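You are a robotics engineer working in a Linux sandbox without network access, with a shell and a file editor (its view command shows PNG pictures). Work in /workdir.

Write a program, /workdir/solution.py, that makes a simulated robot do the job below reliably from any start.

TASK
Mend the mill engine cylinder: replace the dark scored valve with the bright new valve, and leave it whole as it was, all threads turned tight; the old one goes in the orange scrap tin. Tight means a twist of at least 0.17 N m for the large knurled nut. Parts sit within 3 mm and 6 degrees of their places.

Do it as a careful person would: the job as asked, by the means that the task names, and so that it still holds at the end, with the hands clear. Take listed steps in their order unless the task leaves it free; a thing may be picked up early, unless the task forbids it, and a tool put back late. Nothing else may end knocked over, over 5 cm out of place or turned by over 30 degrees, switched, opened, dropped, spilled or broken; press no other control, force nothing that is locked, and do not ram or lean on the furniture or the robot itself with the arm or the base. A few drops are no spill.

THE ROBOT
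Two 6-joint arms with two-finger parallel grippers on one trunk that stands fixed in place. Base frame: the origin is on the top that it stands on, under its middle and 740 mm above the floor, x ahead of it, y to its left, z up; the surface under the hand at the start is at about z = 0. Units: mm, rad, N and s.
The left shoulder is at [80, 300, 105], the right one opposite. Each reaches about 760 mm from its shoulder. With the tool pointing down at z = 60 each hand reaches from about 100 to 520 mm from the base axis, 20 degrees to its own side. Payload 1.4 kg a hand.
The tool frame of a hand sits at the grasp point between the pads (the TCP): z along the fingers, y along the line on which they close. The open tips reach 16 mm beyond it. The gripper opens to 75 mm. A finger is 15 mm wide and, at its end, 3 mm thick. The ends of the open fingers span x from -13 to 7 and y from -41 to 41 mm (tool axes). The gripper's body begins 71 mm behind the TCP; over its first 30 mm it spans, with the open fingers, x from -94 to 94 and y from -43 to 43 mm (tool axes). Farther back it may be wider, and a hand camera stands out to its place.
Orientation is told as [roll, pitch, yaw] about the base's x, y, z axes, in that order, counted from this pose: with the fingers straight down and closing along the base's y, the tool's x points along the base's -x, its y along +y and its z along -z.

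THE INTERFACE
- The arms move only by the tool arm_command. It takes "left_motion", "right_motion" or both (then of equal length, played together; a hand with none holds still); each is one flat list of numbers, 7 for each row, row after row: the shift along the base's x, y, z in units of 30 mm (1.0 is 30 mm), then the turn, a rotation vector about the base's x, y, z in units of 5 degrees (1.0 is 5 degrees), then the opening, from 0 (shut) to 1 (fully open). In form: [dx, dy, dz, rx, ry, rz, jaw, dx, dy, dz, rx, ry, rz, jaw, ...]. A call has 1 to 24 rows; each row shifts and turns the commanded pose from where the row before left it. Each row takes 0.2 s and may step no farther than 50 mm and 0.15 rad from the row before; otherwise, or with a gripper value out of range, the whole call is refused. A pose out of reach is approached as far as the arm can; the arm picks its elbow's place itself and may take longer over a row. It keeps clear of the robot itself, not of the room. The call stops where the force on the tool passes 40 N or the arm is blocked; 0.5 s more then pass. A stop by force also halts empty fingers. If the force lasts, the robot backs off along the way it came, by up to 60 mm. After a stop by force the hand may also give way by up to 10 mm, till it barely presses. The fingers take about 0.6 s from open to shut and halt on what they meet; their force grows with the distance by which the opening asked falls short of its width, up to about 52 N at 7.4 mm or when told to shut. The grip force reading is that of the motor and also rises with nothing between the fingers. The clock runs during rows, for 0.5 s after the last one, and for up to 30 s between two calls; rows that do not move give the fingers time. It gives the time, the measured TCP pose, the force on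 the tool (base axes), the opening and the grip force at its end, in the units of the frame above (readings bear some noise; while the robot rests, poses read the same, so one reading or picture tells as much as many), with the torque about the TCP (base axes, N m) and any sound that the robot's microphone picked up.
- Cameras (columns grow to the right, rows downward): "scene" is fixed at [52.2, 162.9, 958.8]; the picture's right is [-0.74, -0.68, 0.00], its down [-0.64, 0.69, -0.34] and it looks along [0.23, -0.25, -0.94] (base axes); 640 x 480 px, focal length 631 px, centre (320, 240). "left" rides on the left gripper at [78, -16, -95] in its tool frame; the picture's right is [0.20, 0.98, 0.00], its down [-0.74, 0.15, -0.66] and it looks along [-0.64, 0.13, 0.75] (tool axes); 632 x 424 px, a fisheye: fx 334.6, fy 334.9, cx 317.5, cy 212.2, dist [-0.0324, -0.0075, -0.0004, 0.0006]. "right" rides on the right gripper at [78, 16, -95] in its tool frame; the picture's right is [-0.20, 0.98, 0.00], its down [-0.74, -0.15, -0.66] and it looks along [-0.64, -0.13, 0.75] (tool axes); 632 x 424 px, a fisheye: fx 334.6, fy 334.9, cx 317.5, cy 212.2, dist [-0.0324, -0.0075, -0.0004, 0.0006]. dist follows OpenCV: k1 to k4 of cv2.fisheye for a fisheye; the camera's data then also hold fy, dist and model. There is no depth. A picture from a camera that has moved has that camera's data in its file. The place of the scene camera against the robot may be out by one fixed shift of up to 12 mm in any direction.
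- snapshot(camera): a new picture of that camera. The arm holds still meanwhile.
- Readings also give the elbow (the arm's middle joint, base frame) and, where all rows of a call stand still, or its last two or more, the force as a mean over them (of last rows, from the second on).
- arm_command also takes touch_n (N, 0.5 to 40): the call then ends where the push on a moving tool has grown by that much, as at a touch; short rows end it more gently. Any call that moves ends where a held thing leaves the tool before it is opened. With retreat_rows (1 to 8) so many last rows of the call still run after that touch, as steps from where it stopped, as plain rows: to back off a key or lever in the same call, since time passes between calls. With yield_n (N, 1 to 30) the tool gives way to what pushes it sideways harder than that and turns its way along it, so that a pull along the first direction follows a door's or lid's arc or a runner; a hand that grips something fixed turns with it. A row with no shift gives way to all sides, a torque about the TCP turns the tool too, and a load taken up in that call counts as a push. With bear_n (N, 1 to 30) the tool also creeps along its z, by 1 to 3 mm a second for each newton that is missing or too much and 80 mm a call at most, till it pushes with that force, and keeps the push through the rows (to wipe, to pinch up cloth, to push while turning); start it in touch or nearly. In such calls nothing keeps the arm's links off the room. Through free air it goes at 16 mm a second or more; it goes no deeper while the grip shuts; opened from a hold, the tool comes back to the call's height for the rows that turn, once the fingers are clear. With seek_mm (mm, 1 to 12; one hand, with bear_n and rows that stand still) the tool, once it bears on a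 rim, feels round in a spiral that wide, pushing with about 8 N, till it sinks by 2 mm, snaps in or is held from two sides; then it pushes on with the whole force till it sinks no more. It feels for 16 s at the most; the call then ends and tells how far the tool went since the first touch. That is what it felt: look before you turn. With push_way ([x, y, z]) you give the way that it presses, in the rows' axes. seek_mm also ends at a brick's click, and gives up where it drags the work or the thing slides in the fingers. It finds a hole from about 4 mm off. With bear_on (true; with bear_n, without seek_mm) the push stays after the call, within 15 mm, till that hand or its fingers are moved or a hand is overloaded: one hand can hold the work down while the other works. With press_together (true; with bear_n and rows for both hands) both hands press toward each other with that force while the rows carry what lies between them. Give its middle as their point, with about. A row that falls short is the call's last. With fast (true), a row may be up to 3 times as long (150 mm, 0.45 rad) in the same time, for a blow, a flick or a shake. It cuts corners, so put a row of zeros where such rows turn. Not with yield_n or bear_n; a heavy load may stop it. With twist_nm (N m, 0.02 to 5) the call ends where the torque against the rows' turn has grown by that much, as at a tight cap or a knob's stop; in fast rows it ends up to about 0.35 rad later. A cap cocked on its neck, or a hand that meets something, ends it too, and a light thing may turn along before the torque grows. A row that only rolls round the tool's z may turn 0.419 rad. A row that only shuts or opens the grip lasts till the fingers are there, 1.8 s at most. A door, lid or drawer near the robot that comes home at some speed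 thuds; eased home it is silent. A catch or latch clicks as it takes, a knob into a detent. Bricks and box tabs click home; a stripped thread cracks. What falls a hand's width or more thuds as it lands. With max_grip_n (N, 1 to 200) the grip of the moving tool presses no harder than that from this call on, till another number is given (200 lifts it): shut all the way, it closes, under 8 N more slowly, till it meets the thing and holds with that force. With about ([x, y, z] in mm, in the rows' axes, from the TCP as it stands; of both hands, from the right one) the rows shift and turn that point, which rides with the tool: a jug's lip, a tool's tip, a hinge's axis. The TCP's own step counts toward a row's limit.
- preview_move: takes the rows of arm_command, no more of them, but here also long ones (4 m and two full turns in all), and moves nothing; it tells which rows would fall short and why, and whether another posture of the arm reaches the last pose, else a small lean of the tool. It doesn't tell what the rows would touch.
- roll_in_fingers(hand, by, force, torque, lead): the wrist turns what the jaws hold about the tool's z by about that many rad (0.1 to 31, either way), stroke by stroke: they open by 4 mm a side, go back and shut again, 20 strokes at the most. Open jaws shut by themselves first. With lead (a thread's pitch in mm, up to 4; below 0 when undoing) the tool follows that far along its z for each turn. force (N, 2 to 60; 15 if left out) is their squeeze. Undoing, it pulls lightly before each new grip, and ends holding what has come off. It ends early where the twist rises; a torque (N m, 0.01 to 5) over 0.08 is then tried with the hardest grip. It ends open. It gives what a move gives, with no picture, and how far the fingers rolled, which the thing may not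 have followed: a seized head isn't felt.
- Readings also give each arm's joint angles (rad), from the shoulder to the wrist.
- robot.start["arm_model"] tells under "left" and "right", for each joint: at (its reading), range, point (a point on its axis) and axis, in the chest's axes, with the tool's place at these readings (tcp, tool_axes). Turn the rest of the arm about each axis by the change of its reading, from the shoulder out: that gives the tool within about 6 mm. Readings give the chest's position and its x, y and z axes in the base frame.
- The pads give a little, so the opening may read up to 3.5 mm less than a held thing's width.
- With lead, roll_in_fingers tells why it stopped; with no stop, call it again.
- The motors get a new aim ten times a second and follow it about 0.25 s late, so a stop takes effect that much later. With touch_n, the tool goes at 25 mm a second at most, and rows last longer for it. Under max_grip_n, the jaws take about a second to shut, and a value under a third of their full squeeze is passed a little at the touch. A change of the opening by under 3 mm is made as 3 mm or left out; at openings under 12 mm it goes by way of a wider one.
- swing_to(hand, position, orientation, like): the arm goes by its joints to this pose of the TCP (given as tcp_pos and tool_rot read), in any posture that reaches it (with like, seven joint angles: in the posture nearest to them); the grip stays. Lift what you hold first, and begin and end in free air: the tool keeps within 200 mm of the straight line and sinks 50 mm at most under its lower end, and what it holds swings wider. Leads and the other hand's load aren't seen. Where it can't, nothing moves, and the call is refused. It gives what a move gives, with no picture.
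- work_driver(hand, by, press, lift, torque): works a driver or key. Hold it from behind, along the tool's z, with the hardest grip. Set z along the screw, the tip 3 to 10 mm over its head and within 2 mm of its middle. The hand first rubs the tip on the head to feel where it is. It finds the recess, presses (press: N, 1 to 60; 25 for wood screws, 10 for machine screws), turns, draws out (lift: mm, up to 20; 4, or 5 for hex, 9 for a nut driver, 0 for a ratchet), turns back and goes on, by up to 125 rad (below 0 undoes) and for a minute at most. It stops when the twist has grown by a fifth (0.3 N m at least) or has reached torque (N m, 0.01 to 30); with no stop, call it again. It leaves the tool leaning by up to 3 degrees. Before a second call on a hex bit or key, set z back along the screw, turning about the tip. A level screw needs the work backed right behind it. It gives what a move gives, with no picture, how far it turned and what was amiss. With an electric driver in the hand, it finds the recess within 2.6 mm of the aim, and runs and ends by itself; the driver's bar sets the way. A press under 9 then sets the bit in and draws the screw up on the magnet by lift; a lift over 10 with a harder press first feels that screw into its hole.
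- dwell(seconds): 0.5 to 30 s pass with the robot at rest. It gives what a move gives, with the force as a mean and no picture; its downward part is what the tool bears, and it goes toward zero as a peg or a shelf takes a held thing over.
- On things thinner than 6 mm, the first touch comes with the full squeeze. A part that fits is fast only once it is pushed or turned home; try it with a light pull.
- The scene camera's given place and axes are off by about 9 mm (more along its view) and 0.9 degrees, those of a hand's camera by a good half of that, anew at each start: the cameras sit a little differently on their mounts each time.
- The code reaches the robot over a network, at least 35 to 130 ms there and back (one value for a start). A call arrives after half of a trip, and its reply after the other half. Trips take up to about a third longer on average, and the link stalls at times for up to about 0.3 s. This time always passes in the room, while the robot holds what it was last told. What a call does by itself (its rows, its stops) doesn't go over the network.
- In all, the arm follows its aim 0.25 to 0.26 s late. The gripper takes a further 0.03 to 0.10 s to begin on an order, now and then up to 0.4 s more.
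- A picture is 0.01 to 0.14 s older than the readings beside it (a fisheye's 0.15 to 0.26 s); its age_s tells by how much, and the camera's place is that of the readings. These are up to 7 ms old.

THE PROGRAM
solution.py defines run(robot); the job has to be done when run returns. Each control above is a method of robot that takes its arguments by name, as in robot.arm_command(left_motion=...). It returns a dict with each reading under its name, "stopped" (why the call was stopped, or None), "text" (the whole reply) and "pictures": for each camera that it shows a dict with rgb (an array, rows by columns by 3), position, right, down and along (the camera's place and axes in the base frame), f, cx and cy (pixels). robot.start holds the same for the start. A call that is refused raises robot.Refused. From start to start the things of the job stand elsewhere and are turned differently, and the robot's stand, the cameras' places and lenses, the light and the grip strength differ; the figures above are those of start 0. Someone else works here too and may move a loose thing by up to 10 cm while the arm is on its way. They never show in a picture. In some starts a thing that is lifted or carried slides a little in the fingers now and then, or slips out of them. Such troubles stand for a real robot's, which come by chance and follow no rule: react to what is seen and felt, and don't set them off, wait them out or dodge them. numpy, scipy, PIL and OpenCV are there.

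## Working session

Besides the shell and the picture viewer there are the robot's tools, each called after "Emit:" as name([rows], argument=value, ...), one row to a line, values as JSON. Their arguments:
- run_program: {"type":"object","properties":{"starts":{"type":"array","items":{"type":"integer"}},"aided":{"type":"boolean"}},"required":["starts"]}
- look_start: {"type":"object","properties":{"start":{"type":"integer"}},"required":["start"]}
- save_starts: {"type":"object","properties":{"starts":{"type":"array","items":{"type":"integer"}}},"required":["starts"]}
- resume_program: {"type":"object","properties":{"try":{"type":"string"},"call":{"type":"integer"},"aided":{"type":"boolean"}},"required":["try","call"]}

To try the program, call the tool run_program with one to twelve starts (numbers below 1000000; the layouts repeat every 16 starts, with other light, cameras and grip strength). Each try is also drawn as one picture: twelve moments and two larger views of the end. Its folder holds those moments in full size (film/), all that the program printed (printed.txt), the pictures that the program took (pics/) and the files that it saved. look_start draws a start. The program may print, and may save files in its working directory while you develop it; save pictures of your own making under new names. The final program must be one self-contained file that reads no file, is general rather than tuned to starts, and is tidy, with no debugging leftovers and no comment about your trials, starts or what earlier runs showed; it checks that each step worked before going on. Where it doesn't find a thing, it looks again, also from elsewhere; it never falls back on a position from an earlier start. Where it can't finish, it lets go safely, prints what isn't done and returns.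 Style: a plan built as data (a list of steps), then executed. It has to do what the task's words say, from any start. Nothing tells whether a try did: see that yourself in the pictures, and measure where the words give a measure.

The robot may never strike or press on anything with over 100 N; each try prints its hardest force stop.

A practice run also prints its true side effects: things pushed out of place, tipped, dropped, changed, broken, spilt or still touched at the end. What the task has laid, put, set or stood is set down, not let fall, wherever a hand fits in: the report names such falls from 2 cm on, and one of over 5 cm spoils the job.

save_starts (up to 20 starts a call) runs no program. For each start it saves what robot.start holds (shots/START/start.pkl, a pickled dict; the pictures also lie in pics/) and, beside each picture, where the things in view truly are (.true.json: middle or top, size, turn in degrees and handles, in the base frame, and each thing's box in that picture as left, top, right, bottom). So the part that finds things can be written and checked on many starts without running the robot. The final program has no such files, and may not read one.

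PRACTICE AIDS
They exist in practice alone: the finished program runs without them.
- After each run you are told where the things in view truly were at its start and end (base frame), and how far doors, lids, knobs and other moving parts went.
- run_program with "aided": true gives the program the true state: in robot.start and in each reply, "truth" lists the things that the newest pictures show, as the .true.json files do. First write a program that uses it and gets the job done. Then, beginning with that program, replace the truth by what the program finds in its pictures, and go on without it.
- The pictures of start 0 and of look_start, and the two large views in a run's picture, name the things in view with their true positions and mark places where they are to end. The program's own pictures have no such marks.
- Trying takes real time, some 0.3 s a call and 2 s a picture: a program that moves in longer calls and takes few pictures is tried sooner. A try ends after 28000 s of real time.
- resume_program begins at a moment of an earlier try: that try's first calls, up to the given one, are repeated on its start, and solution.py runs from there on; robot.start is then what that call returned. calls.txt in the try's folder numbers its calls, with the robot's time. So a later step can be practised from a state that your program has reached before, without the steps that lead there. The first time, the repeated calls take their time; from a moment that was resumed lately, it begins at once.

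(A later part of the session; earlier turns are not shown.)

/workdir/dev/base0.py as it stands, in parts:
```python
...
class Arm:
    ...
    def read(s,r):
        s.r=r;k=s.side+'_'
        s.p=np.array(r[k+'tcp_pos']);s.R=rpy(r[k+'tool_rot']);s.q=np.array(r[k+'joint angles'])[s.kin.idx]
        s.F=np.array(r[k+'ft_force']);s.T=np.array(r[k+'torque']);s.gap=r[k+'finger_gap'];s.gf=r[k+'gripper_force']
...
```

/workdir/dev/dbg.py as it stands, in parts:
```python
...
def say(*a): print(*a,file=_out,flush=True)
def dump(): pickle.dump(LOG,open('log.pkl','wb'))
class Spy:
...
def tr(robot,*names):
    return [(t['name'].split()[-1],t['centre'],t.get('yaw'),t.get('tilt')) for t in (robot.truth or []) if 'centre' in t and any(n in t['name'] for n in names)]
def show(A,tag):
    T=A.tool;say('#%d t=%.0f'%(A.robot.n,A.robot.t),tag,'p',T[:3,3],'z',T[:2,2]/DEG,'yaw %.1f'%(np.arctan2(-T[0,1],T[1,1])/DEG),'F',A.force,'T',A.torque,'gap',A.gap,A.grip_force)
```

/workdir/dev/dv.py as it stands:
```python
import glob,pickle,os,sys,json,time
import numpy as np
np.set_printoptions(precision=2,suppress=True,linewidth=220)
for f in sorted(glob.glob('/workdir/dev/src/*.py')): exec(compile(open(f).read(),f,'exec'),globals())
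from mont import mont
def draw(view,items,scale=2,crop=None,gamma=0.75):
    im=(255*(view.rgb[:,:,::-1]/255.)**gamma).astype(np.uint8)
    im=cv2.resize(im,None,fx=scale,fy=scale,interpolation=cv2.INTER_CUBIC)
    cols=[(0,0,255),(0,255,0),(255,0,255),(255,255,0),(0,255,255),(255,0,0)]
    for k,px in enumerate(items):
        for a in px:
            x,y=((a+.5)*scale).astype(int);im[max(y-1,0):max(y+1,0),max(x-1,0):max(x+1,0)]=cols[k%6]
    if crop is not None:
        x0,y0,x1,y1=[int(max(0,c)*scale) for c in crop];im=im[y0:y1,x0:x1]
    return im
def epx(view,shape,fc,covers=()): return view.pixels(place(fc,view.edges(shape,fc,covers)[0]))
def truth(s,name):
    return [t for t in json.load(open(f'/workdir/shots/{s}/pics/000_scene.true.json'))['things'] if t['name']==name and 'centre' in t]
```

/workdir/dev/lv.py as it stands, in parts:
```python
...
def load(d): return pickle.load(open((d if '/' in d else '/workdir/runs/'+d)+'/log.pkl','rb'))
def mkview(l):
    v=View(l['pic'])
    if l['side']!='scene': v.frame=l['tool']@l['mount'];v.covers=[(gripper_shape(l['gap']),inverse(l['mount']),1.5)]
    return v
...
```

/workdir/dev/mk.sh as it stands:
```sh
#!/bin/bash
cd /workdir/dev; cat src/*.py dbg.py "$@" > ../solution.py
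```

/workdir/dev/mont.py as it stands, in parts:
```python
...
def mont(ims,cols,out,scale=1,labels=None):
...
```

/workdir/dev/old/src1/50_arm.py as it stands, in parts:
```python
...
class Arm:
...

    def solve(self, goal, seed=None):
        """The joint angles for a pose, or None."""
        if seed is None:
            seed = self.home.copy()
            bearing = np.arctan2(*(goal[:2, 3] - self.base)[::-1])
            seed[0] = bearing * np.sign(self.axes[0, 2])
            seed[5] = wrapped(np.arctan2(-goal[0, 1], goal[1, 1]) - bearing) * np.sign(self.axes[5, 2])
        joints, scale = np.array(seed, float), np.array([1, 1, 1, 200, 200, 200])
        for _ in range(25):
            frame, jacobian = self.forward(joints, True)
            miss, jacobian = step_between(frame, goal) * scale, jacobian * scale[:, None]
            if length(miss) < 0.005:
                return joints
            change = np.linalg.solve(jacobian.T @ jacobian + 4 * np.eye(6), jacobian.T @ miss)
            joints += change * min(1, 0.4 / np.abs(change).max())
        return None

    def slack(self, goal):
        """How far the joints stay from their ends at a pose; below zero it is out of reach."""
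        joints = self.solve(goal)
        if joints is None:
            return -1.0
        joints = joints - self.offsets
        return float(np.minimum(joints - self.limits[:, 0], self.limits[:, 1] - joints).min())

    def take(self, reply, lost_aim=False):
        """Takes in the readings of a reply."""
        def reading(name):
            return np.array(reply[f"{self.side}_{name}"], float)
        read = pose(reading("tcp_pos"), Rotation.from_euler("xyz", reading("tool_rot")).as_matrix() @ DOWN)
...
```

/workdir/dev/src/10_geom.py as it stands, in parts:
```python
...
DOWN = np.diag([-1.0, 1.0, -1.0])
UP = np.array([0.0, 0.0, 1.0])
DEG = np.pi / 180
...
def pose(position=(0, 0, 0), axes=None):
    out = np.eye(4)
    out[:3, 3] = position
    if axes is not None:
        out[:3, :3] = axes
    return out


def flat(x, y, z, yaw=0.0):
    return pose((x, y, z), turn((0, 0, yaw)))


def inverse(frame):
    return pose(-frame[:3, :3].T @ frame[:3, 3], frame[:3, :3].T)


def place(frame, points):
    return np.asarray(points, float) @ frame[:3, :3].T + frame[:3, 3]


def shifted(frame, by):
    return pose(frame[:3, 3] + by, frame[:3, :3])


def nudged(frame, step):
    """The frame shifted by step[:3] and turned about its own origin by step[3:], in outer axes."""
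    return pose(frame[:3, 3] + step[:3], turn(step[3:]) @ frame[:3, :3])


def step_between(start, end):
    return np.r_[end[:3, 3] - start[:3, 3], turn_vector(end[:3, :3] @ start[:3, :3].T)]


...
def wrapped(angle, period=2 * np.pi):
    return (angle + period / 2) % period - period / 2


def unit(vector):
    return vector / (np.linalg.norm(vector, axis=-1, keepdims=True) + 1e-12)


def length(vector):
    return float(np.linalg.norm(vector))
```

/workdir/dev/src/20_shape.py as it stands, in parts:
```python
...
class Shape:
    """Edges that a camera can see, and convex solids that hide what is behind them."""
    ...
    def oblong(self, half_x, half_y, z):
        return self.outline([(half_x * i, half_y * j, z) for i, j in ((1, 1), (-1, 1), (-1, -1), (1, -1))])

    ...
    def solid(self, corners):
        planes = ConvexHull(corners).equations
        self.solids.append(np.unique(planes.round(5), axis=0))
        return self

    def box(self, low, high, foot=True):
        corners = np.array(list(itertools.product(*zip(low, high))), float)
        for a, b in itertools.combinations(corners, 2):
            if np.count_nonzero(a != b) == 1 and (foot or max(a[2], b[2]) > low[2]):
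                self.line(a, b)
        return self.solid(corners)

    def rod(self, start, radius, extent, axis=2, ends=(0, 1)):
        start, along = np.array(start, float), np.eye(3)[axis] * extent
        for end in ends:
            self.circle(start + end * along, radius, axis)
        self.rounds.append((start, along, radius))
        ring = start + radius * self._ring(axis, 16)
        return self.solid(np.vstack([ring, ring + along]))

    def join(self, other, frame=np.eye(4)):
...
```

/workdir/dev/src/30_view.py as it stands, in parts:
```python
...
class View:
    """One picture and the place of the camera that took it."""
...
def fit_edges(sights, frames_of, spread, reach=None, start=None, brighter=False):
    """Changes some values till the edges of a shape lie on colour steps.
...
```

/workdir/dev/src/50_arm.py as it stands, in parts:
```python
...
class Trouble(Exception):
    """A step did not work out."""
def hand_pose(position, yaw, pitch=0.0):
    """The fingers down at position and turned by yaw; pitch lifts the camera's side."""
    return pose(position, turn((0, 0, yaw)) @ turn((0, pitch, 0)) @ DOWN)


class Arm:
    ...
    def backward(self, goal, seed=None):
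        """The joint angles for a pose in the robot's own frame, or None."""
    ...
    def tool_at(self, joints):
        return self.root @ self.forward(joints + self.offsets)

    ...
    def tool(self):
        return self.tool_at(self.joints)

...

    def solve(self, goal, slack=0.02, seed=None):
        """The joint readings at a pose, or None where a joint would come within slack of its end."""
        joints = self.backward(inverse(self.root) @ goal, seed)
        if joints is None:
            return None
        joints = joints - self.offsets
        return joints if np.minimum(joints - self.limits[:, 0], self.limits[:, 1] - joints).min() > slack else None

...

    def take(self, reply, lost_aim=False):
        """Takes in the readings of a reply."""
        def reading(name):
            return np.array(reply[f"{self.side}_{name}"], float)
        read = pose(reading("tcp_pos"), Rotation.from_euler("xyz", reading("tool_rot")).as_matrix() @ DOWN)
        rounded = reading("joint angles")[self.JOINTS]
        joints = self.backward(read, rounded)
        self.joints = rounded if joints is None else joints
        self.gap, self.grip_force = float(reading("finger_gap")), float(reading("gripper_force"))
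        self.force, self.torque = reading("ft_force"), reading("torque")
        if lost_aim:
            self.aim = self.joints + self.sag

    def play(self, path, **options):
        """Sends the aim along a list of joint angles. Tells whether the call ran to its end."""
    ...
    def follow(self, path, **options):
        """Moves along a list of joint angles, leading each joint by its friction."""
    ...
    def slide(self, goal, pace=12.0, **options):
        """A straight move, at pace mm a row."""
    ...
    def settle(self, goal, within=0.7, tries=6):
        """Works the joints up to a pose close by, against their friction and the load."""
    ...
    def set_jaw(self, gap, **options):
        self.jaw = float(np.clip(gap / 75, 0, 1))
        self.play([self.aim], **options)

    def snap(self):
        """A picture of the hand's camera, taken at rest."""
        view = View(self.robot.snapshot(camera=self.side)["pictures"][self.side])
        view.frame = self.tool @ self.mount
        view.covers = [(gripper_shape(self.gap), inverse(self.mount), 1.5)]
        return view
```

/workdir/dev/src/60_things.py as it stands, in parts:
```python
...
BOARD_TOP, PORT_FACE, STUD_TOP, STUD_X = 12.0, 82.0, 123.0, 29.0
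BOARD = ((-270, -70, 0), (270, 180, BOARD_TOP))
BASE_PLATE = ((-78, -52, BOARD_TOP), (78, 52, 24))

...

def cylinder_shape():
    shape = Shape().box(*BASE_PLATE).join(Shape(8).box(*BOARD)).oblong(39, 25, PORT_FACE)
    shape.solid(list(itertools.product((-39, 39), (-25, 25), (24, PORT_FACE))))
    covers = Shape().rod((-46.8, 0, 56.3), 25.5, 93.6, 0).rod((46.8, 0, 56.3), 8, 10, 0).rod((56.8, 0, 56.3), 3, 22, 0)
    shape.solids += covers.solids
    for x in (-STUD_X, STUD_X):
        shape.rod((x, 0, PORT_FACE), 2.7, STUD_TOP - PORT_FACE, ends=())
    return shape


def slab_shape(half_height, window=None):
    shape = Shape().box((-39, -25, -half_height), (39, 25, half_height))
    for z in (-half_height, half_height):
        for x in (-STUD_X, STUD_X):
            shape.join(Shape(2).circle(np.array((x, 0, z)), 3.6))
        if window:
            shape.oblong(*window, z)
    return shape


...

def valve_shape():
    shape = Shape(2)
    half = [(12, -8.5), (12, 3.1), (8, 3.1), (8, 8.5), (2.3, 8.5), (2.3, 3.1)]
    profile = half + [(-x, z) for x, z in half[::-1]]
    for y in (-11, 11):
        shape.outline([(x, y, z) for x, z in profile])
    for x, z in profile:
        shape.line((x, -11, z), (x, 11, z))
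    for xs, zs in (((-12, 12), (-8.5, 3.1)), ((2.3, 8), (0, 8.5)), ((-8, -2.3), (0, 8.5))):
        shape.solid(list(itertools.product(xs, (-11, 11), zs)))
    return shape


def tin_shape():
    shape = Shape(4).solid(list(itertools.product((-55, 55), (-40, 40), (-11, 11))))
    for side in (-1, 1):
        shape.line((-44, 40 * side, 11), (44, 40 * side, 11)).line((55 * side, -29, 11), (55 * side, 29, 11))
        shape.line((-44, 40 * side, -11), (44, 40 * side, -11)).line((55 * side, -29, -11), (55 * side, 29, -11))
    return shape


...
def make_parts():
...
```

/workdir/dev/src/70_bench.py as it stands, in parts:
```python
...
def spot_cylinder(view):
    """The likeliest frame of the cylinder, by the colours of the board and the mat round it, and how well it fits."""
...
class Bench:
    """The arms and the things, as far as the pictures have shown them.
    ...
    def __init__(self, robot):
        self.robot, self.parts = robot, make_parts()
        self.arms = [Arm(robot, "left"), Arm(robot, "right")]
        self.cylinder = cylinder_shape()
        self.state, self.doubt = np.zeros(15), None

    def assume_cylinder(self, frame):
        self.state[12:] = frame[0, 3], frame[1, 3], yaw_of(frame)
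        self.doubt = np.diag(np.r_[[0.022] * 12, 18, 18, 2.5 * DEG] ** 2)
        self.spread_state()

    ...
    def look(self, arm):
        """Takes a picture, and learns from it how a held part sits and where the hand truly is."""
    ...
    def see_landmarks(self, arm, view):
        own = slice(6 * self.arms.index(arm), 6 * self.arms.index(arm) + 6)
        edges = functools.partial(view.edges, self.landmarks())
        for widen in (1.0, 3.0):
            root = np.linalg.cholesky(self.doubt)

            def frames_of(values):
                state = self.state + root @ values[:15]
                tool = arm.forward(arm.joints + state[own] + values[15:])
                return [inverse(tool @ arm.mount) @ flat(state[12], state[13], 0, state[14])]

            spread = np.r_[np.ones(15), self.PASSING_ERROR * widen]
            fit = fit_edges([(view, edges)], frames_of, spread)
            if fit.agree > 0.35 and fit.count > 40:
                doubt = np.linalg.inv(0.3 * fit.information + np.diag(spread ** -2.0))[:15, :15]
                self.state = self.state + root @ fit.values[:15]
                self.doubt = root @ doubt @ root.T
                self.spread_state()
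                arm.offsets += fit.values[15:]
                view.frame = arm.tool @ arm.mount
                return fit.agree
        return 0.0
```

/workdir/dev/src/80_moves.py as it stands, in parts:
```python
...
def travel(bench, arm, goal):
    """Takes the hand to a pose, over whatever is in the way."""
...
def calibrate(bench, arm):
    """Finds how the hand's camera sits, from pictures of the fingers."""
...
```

View /tmp/a.png

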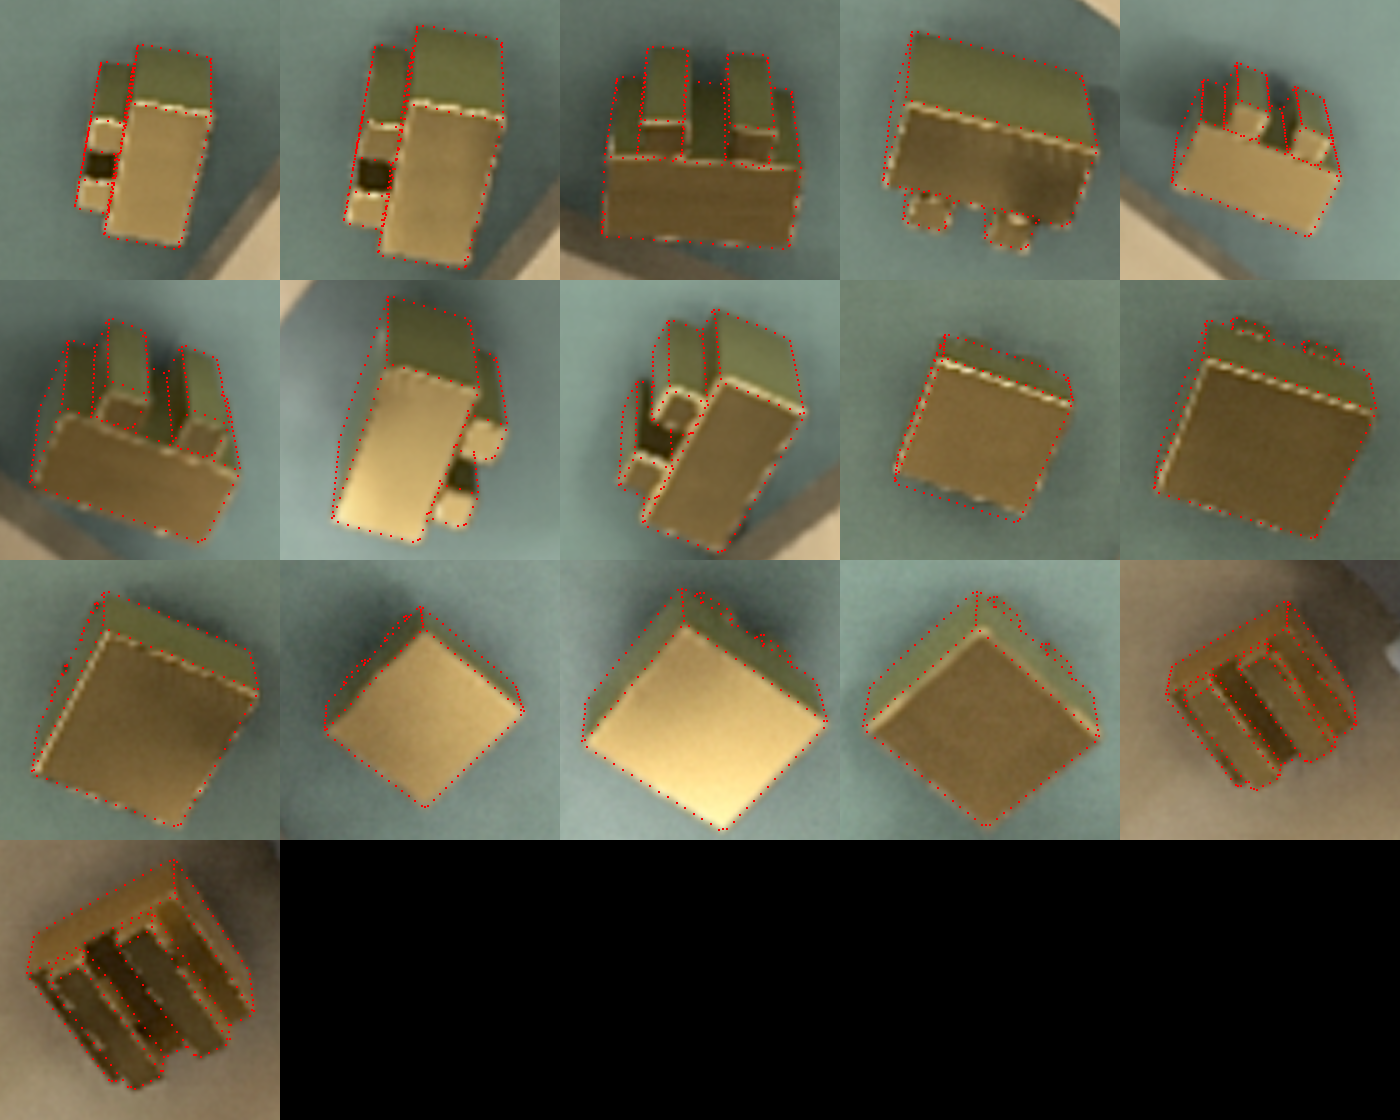

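```bash
cd /workdir/dev; python - <<'EOF'
s=open('src/60_things.py').read()
a=s.index('def valve_shape');b=s.index('def tin_shape')
s=s[:a]+'''def valve_shape():
    shape = Shape(2).box((-12, -11, -8.5), (12, 11, 3.3))
    return shape.box((2.8, -10.3, 3.3), (7.9, 10.3, 8.5)).box((-7.9, -10.3, 3.3), (-2.8, 10.3, 8.5))


'''+s[b:]
open('src/60_things.py','w').write(s)
EOF
cat > c5.py <<'EOF'
from lv import *
P=make_parts()
def marks_(bx=(-270,270),by=(-70,180),bz=12,px=78,py=52,pz=24):
    shape = Shape().box((-px,-py,bz),(px,py,pz)).join(Shape(6).box((bx[0],by[0],0),(bx[1],by[1],bz))).oblong(39, 25, PORT_FACE)
    shape.solids+=cylinder_shape().solids[2:]
    for p in P.values():
        if p.fitted: shape.join(p.shape,p.frame)
    return shape
D=[]
for s in (5,7,9,13):
    for l in load(f'010_start{s}'):
        if 'parts' in l: D.append((s,l))
def score(sh,fs=1,dk=0,sel=None,dc=(0,0)):
    t=[]
    for s,l in D:
        if sel and not sel(s,l): continue
        v=mkview(l);v.focal=v.focal*fs;v.dist=v.dist+(dk,0,0,0);v.centre=v.centre+dc
        fit=fit_edges([(v,functools.partial(v.edges,sh))],lambda x:[inverse(nudged(v.frame,x))],[2,2,2,.5*DEG,.5*DEG,.5*DEG],6)
        if fit.count>150: t.append(fit.agree)
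    return round(np.mean(t),3)
sh=marks_()
for s0 in (5,7,9,13):
  for side in ('left','right'):
    sel=lambda s,l:s==s0 and l['side']==side
    print(s0,side,'f',[score(sh,f,0,sel) for f in (.98,.99,1,1.01,1.02)],'k',[score(sh,1,k,sel) for k in (-.02,-.01,.01,.02)])
for name,vals in (('bz',(11,11.5,12.5,13)),('px',(77,77.5,78.5,79)),('py',(51,51.5,52.5,53)),('pz',(22,23,25,26)),('bx',((-270,268),(-270,272),(-268,270),(-272,270))),('by',((-69,180),(-71,180),(-70,178),(-70,182)))):
    print(name,score(sh),[(v,score(marks_(**{name:v}))) for v in vals])
EOF
python c5.py 2>&1 | sed 's/np.float64//g'
```

```text
5 left f [(0.657), (0.721), (0.733), (0.712), (0.68)] k [(0.653), (0.706), (0.724), (0.707)]
5 right f [(0.666), (0.678), (0.683), (0.68), (0.669)] k [(0.662), (0.677), (0.685), (0.672)]
7 left f [(0.644), (0.677), (0.694), (0.678), (0.649)] k [(0.642), (0.665), (0.682), (0.642)]
7 right f [(0.6), (0.62), (0.617), (0.604), (0.588)] k [(0.592), (0.603), (0.604), (0.58)]
9 left f [(0.628), (0.657), (0.678), (0.66), (0.626)] k [(0.6), (0.643), (0.656), (0.626)]
9 right f [(0.685), (0.687), (0.686), (0.679), (0.662)] k [(0.653), (0.682), (0.673), (0.648)]
13 left f [(0.618), (0.662), (0.684), (0.665), (0.625)] k [(0.624), (0.65), (0.685), (0.659)]
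13 right f [(0.714), (0.714), (0.712), (0.698), (0.672)] k [(0.685), (0.701), (0.707), (0.692)]
bz 0.686 [(11, (0.693)), (11.5, (0.692)), (12.5, (0.675)), (13, (0.665))]
px 0.686 [(77, (0.687)), (77.5, (0.686)), (78.5, (0.683)), (79, (0.678))]
py 0.686 [(51, (0.686)), (51.5, (0.689)), (52.5, (0.679)), (53, (0.671))]
pz 0.686 [(22, (0.652)), (23, (0.664)), (25, (0.707)), (26, (0.712))]
bx 0.686 [((-270, 268), (0.675)), ((-270, 272), (0.689)), ((-268, 270), (0.684)), ((-272, 270), (0.685))]
by 0.686 [((-69, 180), (0.663)), ((-71, 180), (0.693)), ((-70, 178), (0.682)), ((-70, 182), (0.673))]
```

```bash
cd /workdir/dev; cat > c6.py <<'EOF'
from lv import *
P=make_parts()
def build(p,fitted):
    shape = Shape().box((-p['px'],-p['py'],12),(p['px'],p['py'],p['pz'])).join(Shape(6).box((-p['bx'],-p['b0'],0),(p['bx'],p['b1'],p['bz']))).oblong(39, 25, PORT_FACE)
    shape.solid(list(itertools.product((-39, 39), (-25, 25), (24, PORT_FACE))))
    shape.box((-p['fx'],-p['fy'],p['pz']),(p['fx'],p['fy'],p['fz']))
    shape.rod((-p['cx'],0,p['cz']),p['cr'],p['ct'],0).rod((p['cx']-p['ct'],0,p['cz']),p['cr'],p['ct'],0)
    shape.rod((p['cx'],0,p['cz']),p['gr'],p['gl'],0,ends=(1,)).rod((p['cx']+p['gl'],0,p['cz']),p['rr'],p['rl'],0,ends=(1,))
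    for x in (-29,29): shape.rod((x,0,82),p['sr'],41,ends=())
    for k in fitted: shape.join(P[k].shape,P[k].frame)
    return shape
D=[];ALL=('rear nut','front nut','plate','chest','old valve')
for s in (5,7,9,13):
    for l in load(f'010_start{s}'):
        if 'parts' in l: D.append([mkview(l),ALL])
Wi=inverse(flat(290,75,0,-np.pi/2))
for l in load('009_start2'):
    n=l['n']
    if n in (96,98,101,143,145,149,184,186,188,190,193,195):
        v=mkview(l);v.frame=Wi@v.frame;D.append([v,('plate','chest') if n<105 else ('chest',) if n<150 else ('old valve',)])
p=dict(px=78,py=52,pz=26,bx=270,b0=70,b1=180,bz=12,fx=35.6,fy=32,fz=30,cx=46.8,cz=56.3,cr=25.5,ct=6.8,gr=8,gl=10,rr=3,rl=22,sr=2.7)
def score(p,keep=False):
    S={f:build(p,f) for f in set(d[1] for d in D)};t=0
    for d in D:
        v,f=d
        fit=fit_edges([(v,functools.partial(v.edges,S[f]))],lambda x:[inverse(nudged(v.frame,x))],[2,2,2,.5*DEG,.5*DEG,.5*DEG],10 if keep else 2)
        if keep: v.frame=nudged(v.frame,fit.values)
        t+=(fit.agree-0.3)*fit.count
    return t
score(p,True)
for it,st in enumerate((1.5,0.7,0.35)):
    for k in p:
        c=[(score({**p,k:p[k]+d*st}),d*st) for d in ((-2,-1,0,1,2) if it==0 else (-1,0,1))];p[k]=round(p[k]+max(c)[1],2)
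    print(p,score(p,True),flush=True)
ims=[]
for i in (1,9,12,-6,-2,-4):
    v,f=D[i];ims.append(draw(v,[epx(v,build(p,f),inverse(v.frame))],1.6,(150,0,480,260)))
mont(ims,3,'/tmp/a.png')
EOF
time python c6.py
```

```text
Traceback (most recent call last):
  File "/workdir/dev/c6.py", line 33, in <module>
    c=[(score({**p,k:p[k]+d*st}),d*st) for d in ((-2,-1,0,1,2) if it==0 else (-1,0,1))];p[k]=round(p[k]+max(c)[1],2)
        ~~~~~^^^^^^^^^^^^^^^^^^^
  File "/workdir/dev/c6.py", line 23, in score
    S={f:build(p,f) for f in set(d[1] for d in D)};t=0
         ~~~~~^^^^^
  File "/workdir/dev/c6.py", line 8, in build
    shape.rod((p['cx'],0,p['cz']),p['gr'],p['gl'],0,ends=(1,)).rod((p['cx']+p['gl'],0,p['cz']),p['rr'],p['rl'],0,ends=(1,))
    ~~~~~~~~~~~~~~~~~~~~~~~~~~~~~~~~~~~~~~~~~~~~~~~~~~~~~~~~~~~~~~^^^^^^^^^^^^^^^^^^^^^^^^^^^^^^^^^^^^^^^^^^^^^^^^^^^^^^^^^
  File "/workdir/dev/src/20_shape.py", line 60, in rod
    return self.solid(np.vstack([ring, ring + along]))
           ~~~~~~~~~~^^^^^^^^^^^^^^^^^^^^^^^^^^^^^^^^^
  File "/workdir/dev/src/20_shape.py", line 43, in solid
    planes = ConvexHull(corners).equations
             ~~~~~~~~~~^^^^^^^^^
  File "scipy/spatial/_qhull.pyx", line 2492, in scipy.spatial._qhull.ConvexHull.__init__
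  File "scipy/spatial/_qhull.pyx", line 356, in scipy.spatial._qhull._Qhull.__init__
scipy.spatial._qhull.QhullError: QH6154 Qhull precision error: Initial simplex is flat (facet 1 is coplanar with the interior point)

While executing:  | qhull i Qt
Options selected for Qhull 2020.2.r 2020/08/31:
  run-id 982912571  incidence  Qtriangulate  _pre-merge  _zero-centrum
  _max-width 22  Error-roundoff 1.1e-13  _one-merge 7.4e-13
  _near-inside 3.7e-12  Visible-distance 2.1e-13  U-max-coplanar 2.1e-13
  Width-outside 4.2e-13  _wide-facet 1.3e-12  _maxoutside 8.5e-13

precision problems (corrected unless 'Q0' or an error)
      3 degenerate hyperplanes recomputed with gaussian elimination
      3 nearly singular or axis-parallel hyperplanes
      3 zero divisors during back substitute
      3 zero divisors during gaussian elimination

The input to qhull appears to be less than 3 dimensional, or a
computation has overflowed.

Qhull could not construct a clearly convex simplex from points:
- p2(v4):    55     0    55
- p1(v3):    55     0    55
- p16(v2):    77     0    55
- p0(v1):    55     0    55

The center point is coplanar with a facet, or a vertex is coplanar
with a neighboring facet.  The maximum round off error for
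computing distances is 1.1e-13.  The center point, facets and distances
to the center point are as follows:

center point     60.8        0     54.8

facet p1 p16 p0 distance=    0
facet p2 p16 p0 distance=    0
facet p2 p1 p0 distance= -3.2
facet p2 p1 p16 distance=    0

These points either have a maximum or minimum x-coordinate, or
they maximize the determinant for k coordinates.  Trial points
are first selected from points that maximize a coordinate.

The min and max coordinates for each dimension are:
  0:      55.3      77.3  difference=   22
  1:         0         0  difference=    0
  2:      54.8      54.8  difference=    0

If the input should be full dimensional, you have several options that
may determine an initial simplex:
  - use 'QJ'  to joggle the input and make it full dimensional
  - use 'QbB' to scale the points to the unit cube
  - use 'QR0' to randomly rotate the input for different maximum points
  - use 'Qs'  to search all points for the initial simplex
  - use 'En'  to specify a maximum roundoff error less than 1.1e-13.
  - trace execution with 'T3' to see the determinant for each point.

If the input is lower dimensional:
  - use 'QJ' to joggle the input and make it full dimensional
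  - use 'Qbk:0Bk:0' to delete coordinate k from the input.  You should
    pick the coordinate with the least range.  The hull will have the
    correct topology.
  - determine the flat containing the points, rotate the points
    into a coordinate plane, and delete the other coordinates.
  - add one or more points to make the input full dimensional.


real	0m54.075s
user	0m51.976s
sys	0m0.635s
```

View /tmp/a.png

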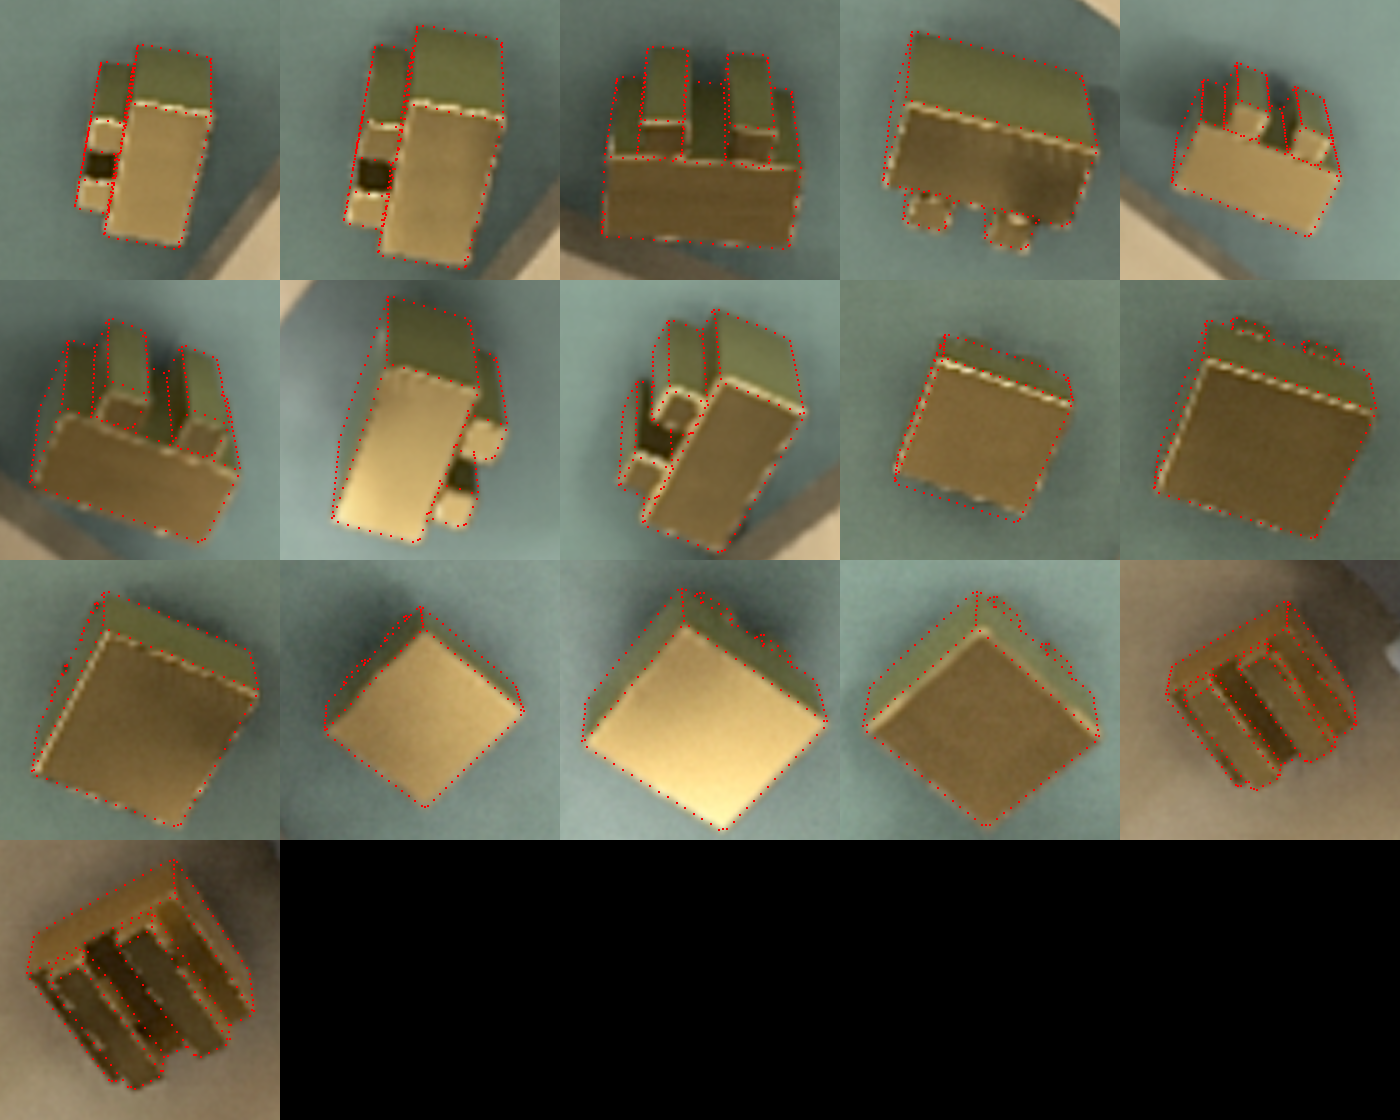

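```bash
cd /workdir/dev; sed -i "s/score({\*\*p,k:p\[k\]+d\*st})/score({**p,k:max(1,p[k]+d*st)})/" c6.py; time python c6.py
```

```text
{'px': 78.0, 'py': 52.0, 'pz': 26.0, 'bx': 270.0, 'b0': 70.0, 'b1': 180.0, 'bz': 12.0, 'fx': 35.6, 'fy': 32.0, 'fz': 28.5, 'cx': 46.8, 'cz': 54.8, 'cr': 25.5, 'ct': 6.8, 'gr': 8.0, 'gl': 8.5, 'rr': 3.0, 'rl': 20.5, 'sr': 2.7} 9541.15729010198
{'px': 78.0, 'py': 52.0, 'pz': 26.7, 'bx': 270.0, 'b0': 70.0, 'b1': 180.0, 'bz': 11.3, 'fx': 35.6, 'fy': 31.3, 'fz': 27.8, 'cx': 46.8, 'cz': 55.5, 'cr': 25.5, 'ct': 6.1, 'gr': 8.7, 'gl': 9.2, 'rr': 3.0, 'rl': 19.8, 'sr': 2.7} 9965.414599370732
{'px': 77.65, 'py': 51.65, 'pz': 26.7, 'bx': 270.35, 'b0': 70.35, 'b1': 180.0, 'bz': 11.3, 'fx': 35.25, 'fy': 31.3, 'fz': 27.8, 'cx': 46.8, 'cz': 55.5, 'cr': 25.85, 'ct': 6.1, 'gr': 8.7, 'gl': 9.55, 'rr': 3.0, 'rl': 19.8, 'sr': 2.7} 10157.667488514186
real	1m50.763s
user	1m48.186s
sys	0m0.583s
```

View /tmp/a.png

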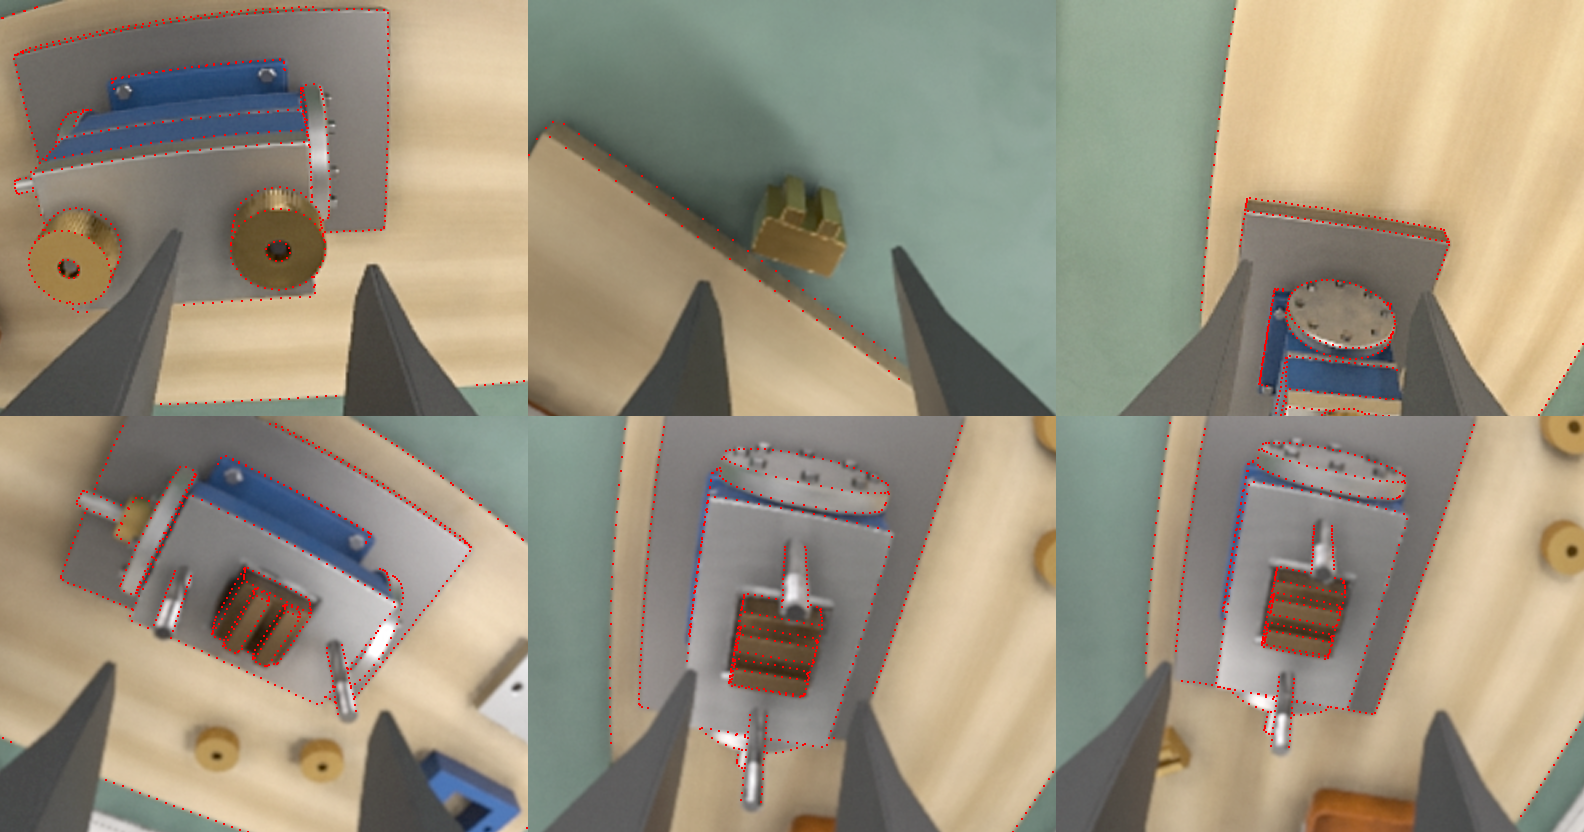

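```bash
cd /workdir/dev; python - <<'EOF'
s=open('src/60_things.py').read()
s=s.replace("BASE_PLATE = ((-78, -52, BOARD_TOP), (78, 52, 24))","BASE_PLATE = ((-77.8, -51.8, BOARD_TOP), (77.8, 51.8, 26.3))")
a=s.index('def cylinder_shape');b=s.index('def slab_shape')
s=s[:a]+'''def cylinder_shape():
    shape = Shape().box(*BASE_PLATE).join(Shape(6).box(*BOARD)).oblong(39, 25, PORT_FACE)
    shape.solid(list(itertools.product((-39, 39), (-25, 25), (26, PORT_FACE))))
    shape.rod((46.8, 0, 55.6), 8.7, 9.5, 0, ends=(1,)).rod((56.3, 0, 55.6), 3, 20, 0, ends=())
    for side in (-1, 1):
        shape.rod((46.8 * side, 0, 55.6), 25.7, -6.1 * side, 0)
        shape.rod((STUD_X * side, 0, PORT_FACE), 2.7, STUD_TOP - PORT_FACE, ends=())
    return shape


'''+s[b:]
open('src/60_things.py','w').write(s)
s=open('src/50_arm.py').read()
a=s.index('    def solve(');b=s.index('    def take(')
s=s[:a]+'''    def solve(self, goal, seed=None):
        """The joint readings at a pose, and how near the nearest of them comes to its end (below 0: past it)."""
        joints = self.backward(inverse(self.root) @ goal, seed)
        if joints is None:
            return None, -1.0
        joints = joints - self.offsets
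        return joints, float(np.minimum(joints - self.limits[:, 0], self.limits[:, 1] - joints).min())

    def reaches(self, goal, slack=0.03):
        return goal is not None and self.solve(goal)[1] > slack

    def leaning(self, goal, slack=0.04):
        """The pose itself or, where that is too high or too far, with the fingers leaning outward; else None."""
        bearing, lean = self.bearing(goal[:3, 3]), 0.0
        while lean < 42 * DEG:
            leant = nudged(goal, np.array([0, 0, 0, np.sin(bearing), -np.cos(bearing), 0]) * lean)
            lack = slack - self.solve(leant)[1]
            if lack < 0:
                return leant
            lean += np.clip(0.7 * lack, 0.005, 0.15)
        return None

    def joints_for(self, goal, seed=None):
        joints, slack = (None, -1.0) if goal is None else self.solve(goal, seed)
        if slack < -0.08:
            raise Trouble(f"the {self.side} hand cannot reach its goal")
        return joints

'''+s[b:]
open('src/50_arm.py','w').write(s)
s=open('src/70_bench.py').read()
s=s.replace("fit.count > 40","fit.count > 20")
s=s.replace("self.state, self.doubt = np.zeros(15), None","self.state, self.doubt, self.main = np.zeros(15), None, None")
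open('src/70_bench.py','w').write(s)
EOF
cat > src/90_job.py <<'EOF'


# ---------------------------------------------------------------- the steps

THREAD_PITCH, HALF_STROKE, NUT_OPENING = 1.0, 1.9, 42.0


def find_cylinder(bench):
    robot = bench.robot
    frame, score = spot_cylinder(View(robot.snapshot(camera="scene")["pictures"]["scene"]))
    bench.assume_cylinder(frame)
    arm = bench.main = min(bench.arms, key=lambda arm: length(arm.base))
    calibrate(bench, arm)
    bearing = arm.bearing((0, 0))
    travel(bench, arm, arm.leaning(hand_pose(50 * unit(arm.base) + UP * 168, bearing)))
    view = arm.snap()
    view.frame = inverse(arm.root) @ view.frame
    frame, score = spot_cylinder(view)
    if score > 0.4:
        bench.assume_cylinder(frame)
    if not bench.look(arm).agree:
        raise Trouble("the cylinder is not where it seemed to be")
    for side in (1, -1):
        travel(bench, arm, arm.leaning(hand_pose((0, 0, 155), bearing + 1.4 * side)))
        bench.look(arm)


def arc(arm, centre, yaws, heights):
    """The joint path that turns the hand about an upright through centre."""
    count = int(np.ceil(abs(yaws[1] - yaws[0]) / 0.39))
    stops = zip(np.linspace(*yaws, count + 1)[1:], np.linspace(*heights, count + 1)[1:])
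    return [arm.joints_for(arm.leaning(hand_pose((*centre[:2], z), yaw), 0.012)) for yaw, z in stops]


def stroke_ends(arm, nut):
    """The lowest and highest yaw of the hand at a nut."""
    middle = arm.bearing(nut.seat[:3, 3]) + arm.offsets[5] * arm.axes[5, 2]
    return middle - HALF_STROKE, middle + HALF_STROKE


def line_up(bench, arm, goal_of, within=0.6):
    """Looks and corrects till the hand is at the pose that goal_of gives."""
    for _ in range(4):
        bench.look(arm)
        goal = goal_of()
        miss = step_between(arm.tool, goal)
        if length(miss[:3]) < within and length(miss[3:]) < DEG:
            break
        if length(miss[:3]) > 4:
            arm.slide(goal, 6)
        arm.settle(goal, 0.7 * within)
        if length(miss[:3]) < 2.5:
            break
    return goal


def close_on(arm, part, width, force=200):
    arm.set_jaw(0, max_grip_n=force)
    if not -4 < arm.gap - width < 2:
        raise Trouble(f"the fingers did not close on the {part.name}")


def take_hold(arm, part):
    arm.held, arm.grip, part.fitted = part, inverse(arm.tool) @ part.frame, False


def let_go(arm, gap):
    part, arm.held = arm.held, None
    if part:
        part.frame = arm.tool @ arm.grip
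    arm.set_jaw(gap)


def rises_when_pulled(arm):
    start, aim = arm.tool[2, 3], arm.aim.copy()
    pulled = arm.leaning(shifted(arm.tool_at(aim), UP * 9), 0.005)
    arm.play([arm.joints_for(pulled, aim)])
    if arm.tool[2, 3] - start > 3:
        return True
    arm.play([aim])
    return False


def unscrew(bench, nut):
    arm, centre = bench.main, nut.seat[:3, 3]
    low, high = stroke_ends(arm, nut)
    height, rise = centre[2] + nut.grip_height, THREAD_PITCH * HALF_STROKE / np.pi
    arm.set_jaw(NUT_OPENING)
    travel(bench, arm, arm.leaning(hand_pose((*centre[:2], 153), low)))
    bench.look(arm)
    arm.slide(hand_pose((*centre[:2], height), low), 8)
    line_up(bench, arm, lambda: hand_pose((*centre[:2], height), low), 1.0)
    for stroke in range(20):
        close_on(arm, nut, 2 * nut.half[0])
        arm.follow(arc(arm, centre, (low, high), (height, height + rise)), fast=True)
        show(arm, 'turned')
        if stroke >= 8 and rises_when_pulled(arm):
            nut.frame = arm.tool @ pose((0, 0, nut.grip_height - 1), DOWN)
            take_hold(arm, nut)
            arm.slide(arm.leaning(hand_pose((*centre[:2], 153), high), 0.01), 5)
            bench.look(arm)
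            return
        arm.set_jaw(NUT_OPENING)
        height = min(height + 0.75 * rise, centre[2] + nut.grip_height + 5)
        arm.follow(arc(arm, centre, (high, low), (height, height)), fast=True)
    raise Trouble(f"the {nut.name} does not come off")
EOF
cat > e8.py <<'EOF'
def run(robot):
  robot=Spy(robot)
  try:
    c=tuple(int(x) for x in [t for t in robot.start['truth'] if t['name']=='blue valve chest'][0]['centre'][:2])
    grip,off,which,fin={(290,75):(10,0,'rear nut','own'),(240,25):(14,0,'front nut','twist'),(240,175):(20,2.5,'rear nut','own'),(190,25):(7,1.2,'front nut','roll'),(240,125):(10,3.5,'front nut','roll')}[c]
    B=Bench(robot);find_cylinder(B);A=B.main;nut=B.parts[which];unscrew(B,nut);say(tr(robot,'nut'))
    low,high=stroke_ends(A,nut);centre=nut.seat[:3,3];yaw=high
    def goal(z):
        g=hand_pose((0,0,0),yaw);return A.leaning(shifted(g,np.array([centre[0]+off,0,z])-place(g,A.grip[:3,3])),0.01)
    line_up(B,A,lambda:goal(123+6.5+2),0.5);show(A,'above');say(tr(robot,'nut'))
    A.slide(goal(123+6.5-9),2);show(A,'down');say(tr(robot,'nut'),(A.tool@A.grip)[:3,3]);B.look(A)
    if (A.tool@A.grip)[2,3]>127:
        A.play([A.aim],bear_n=6,seek_mm=5);show(A,'seek');say(tr(robot,'nut'),(A.tool@A.grip)[:3,3]);B.look(A)
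    z=A.tool[2,3]-2;A.held=None;seen=0
    for k in range(14):
        if k: close_on(A,nut,24.6,grip if k>2 else 200);show(A,'shut')
        A.follow(arc(A,centre,(high,low),(z,z-0.6)),fast=True);show(A,'turned');say(tr(robot,'nut'))
        if k==2: say('pull',rises_when_pulled(A));show(A,'pulled')
        if abs(A.torque[2])>0.17: seen+=1
        A.set_jaw(42);z=max(130.5,min(z,135)-0.55)
        A.follow(arc(A,centre,(low,high),(z,z)),fast=True)
        if k in (0,4,8) : nut.fitted=False;B.look(A)
        if seen>=2: break
    y=high
    if fin=='own':
        close_on(A,nut,24.6);show(A,'shut')
        for k in range(24):
            A.follow(arc(A,centre,(y,y-0.025),(z,z)));y-=.025;show(A,'tight');say('   lag',(A.aim-A.joints)[5].round(3),[t[2] for t in tr(robot,'nut')])
    if fin=='twist':
        close_on(A,nut,24.6);show(A,'shut')
        for tq in (0.2,0.3,0.5):
            y=np.arctan2(-A.tool[0,1],A.tool[1,1]);y=high+wrapped(y-high)
            A.play(sum([arc(A,centre,(y-.05*i,y-.05*i-.05),(z,z)) for i in range(12)],[]),twist_nm=tq);show(A,'twist');say(tr(robot,'nut'))
    if fin=='roll':
        for tq in (0.25,0.4):
            r=robot.roll_in_fingers(hand='left',by=2,torque=tq,lead=1.0);A.take(r,True);show(A,'rolled');say(tr(robot,'nut'))
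    A.set_jaw(42);A.slide(A.leaning(shifted(A.tool,UP*20)));nut.fitted=True;nut.frame=nut.seat;B.look(A)
  finally: dump()
EOF
./mk.sh e8.py
```

```text
(no output)
```

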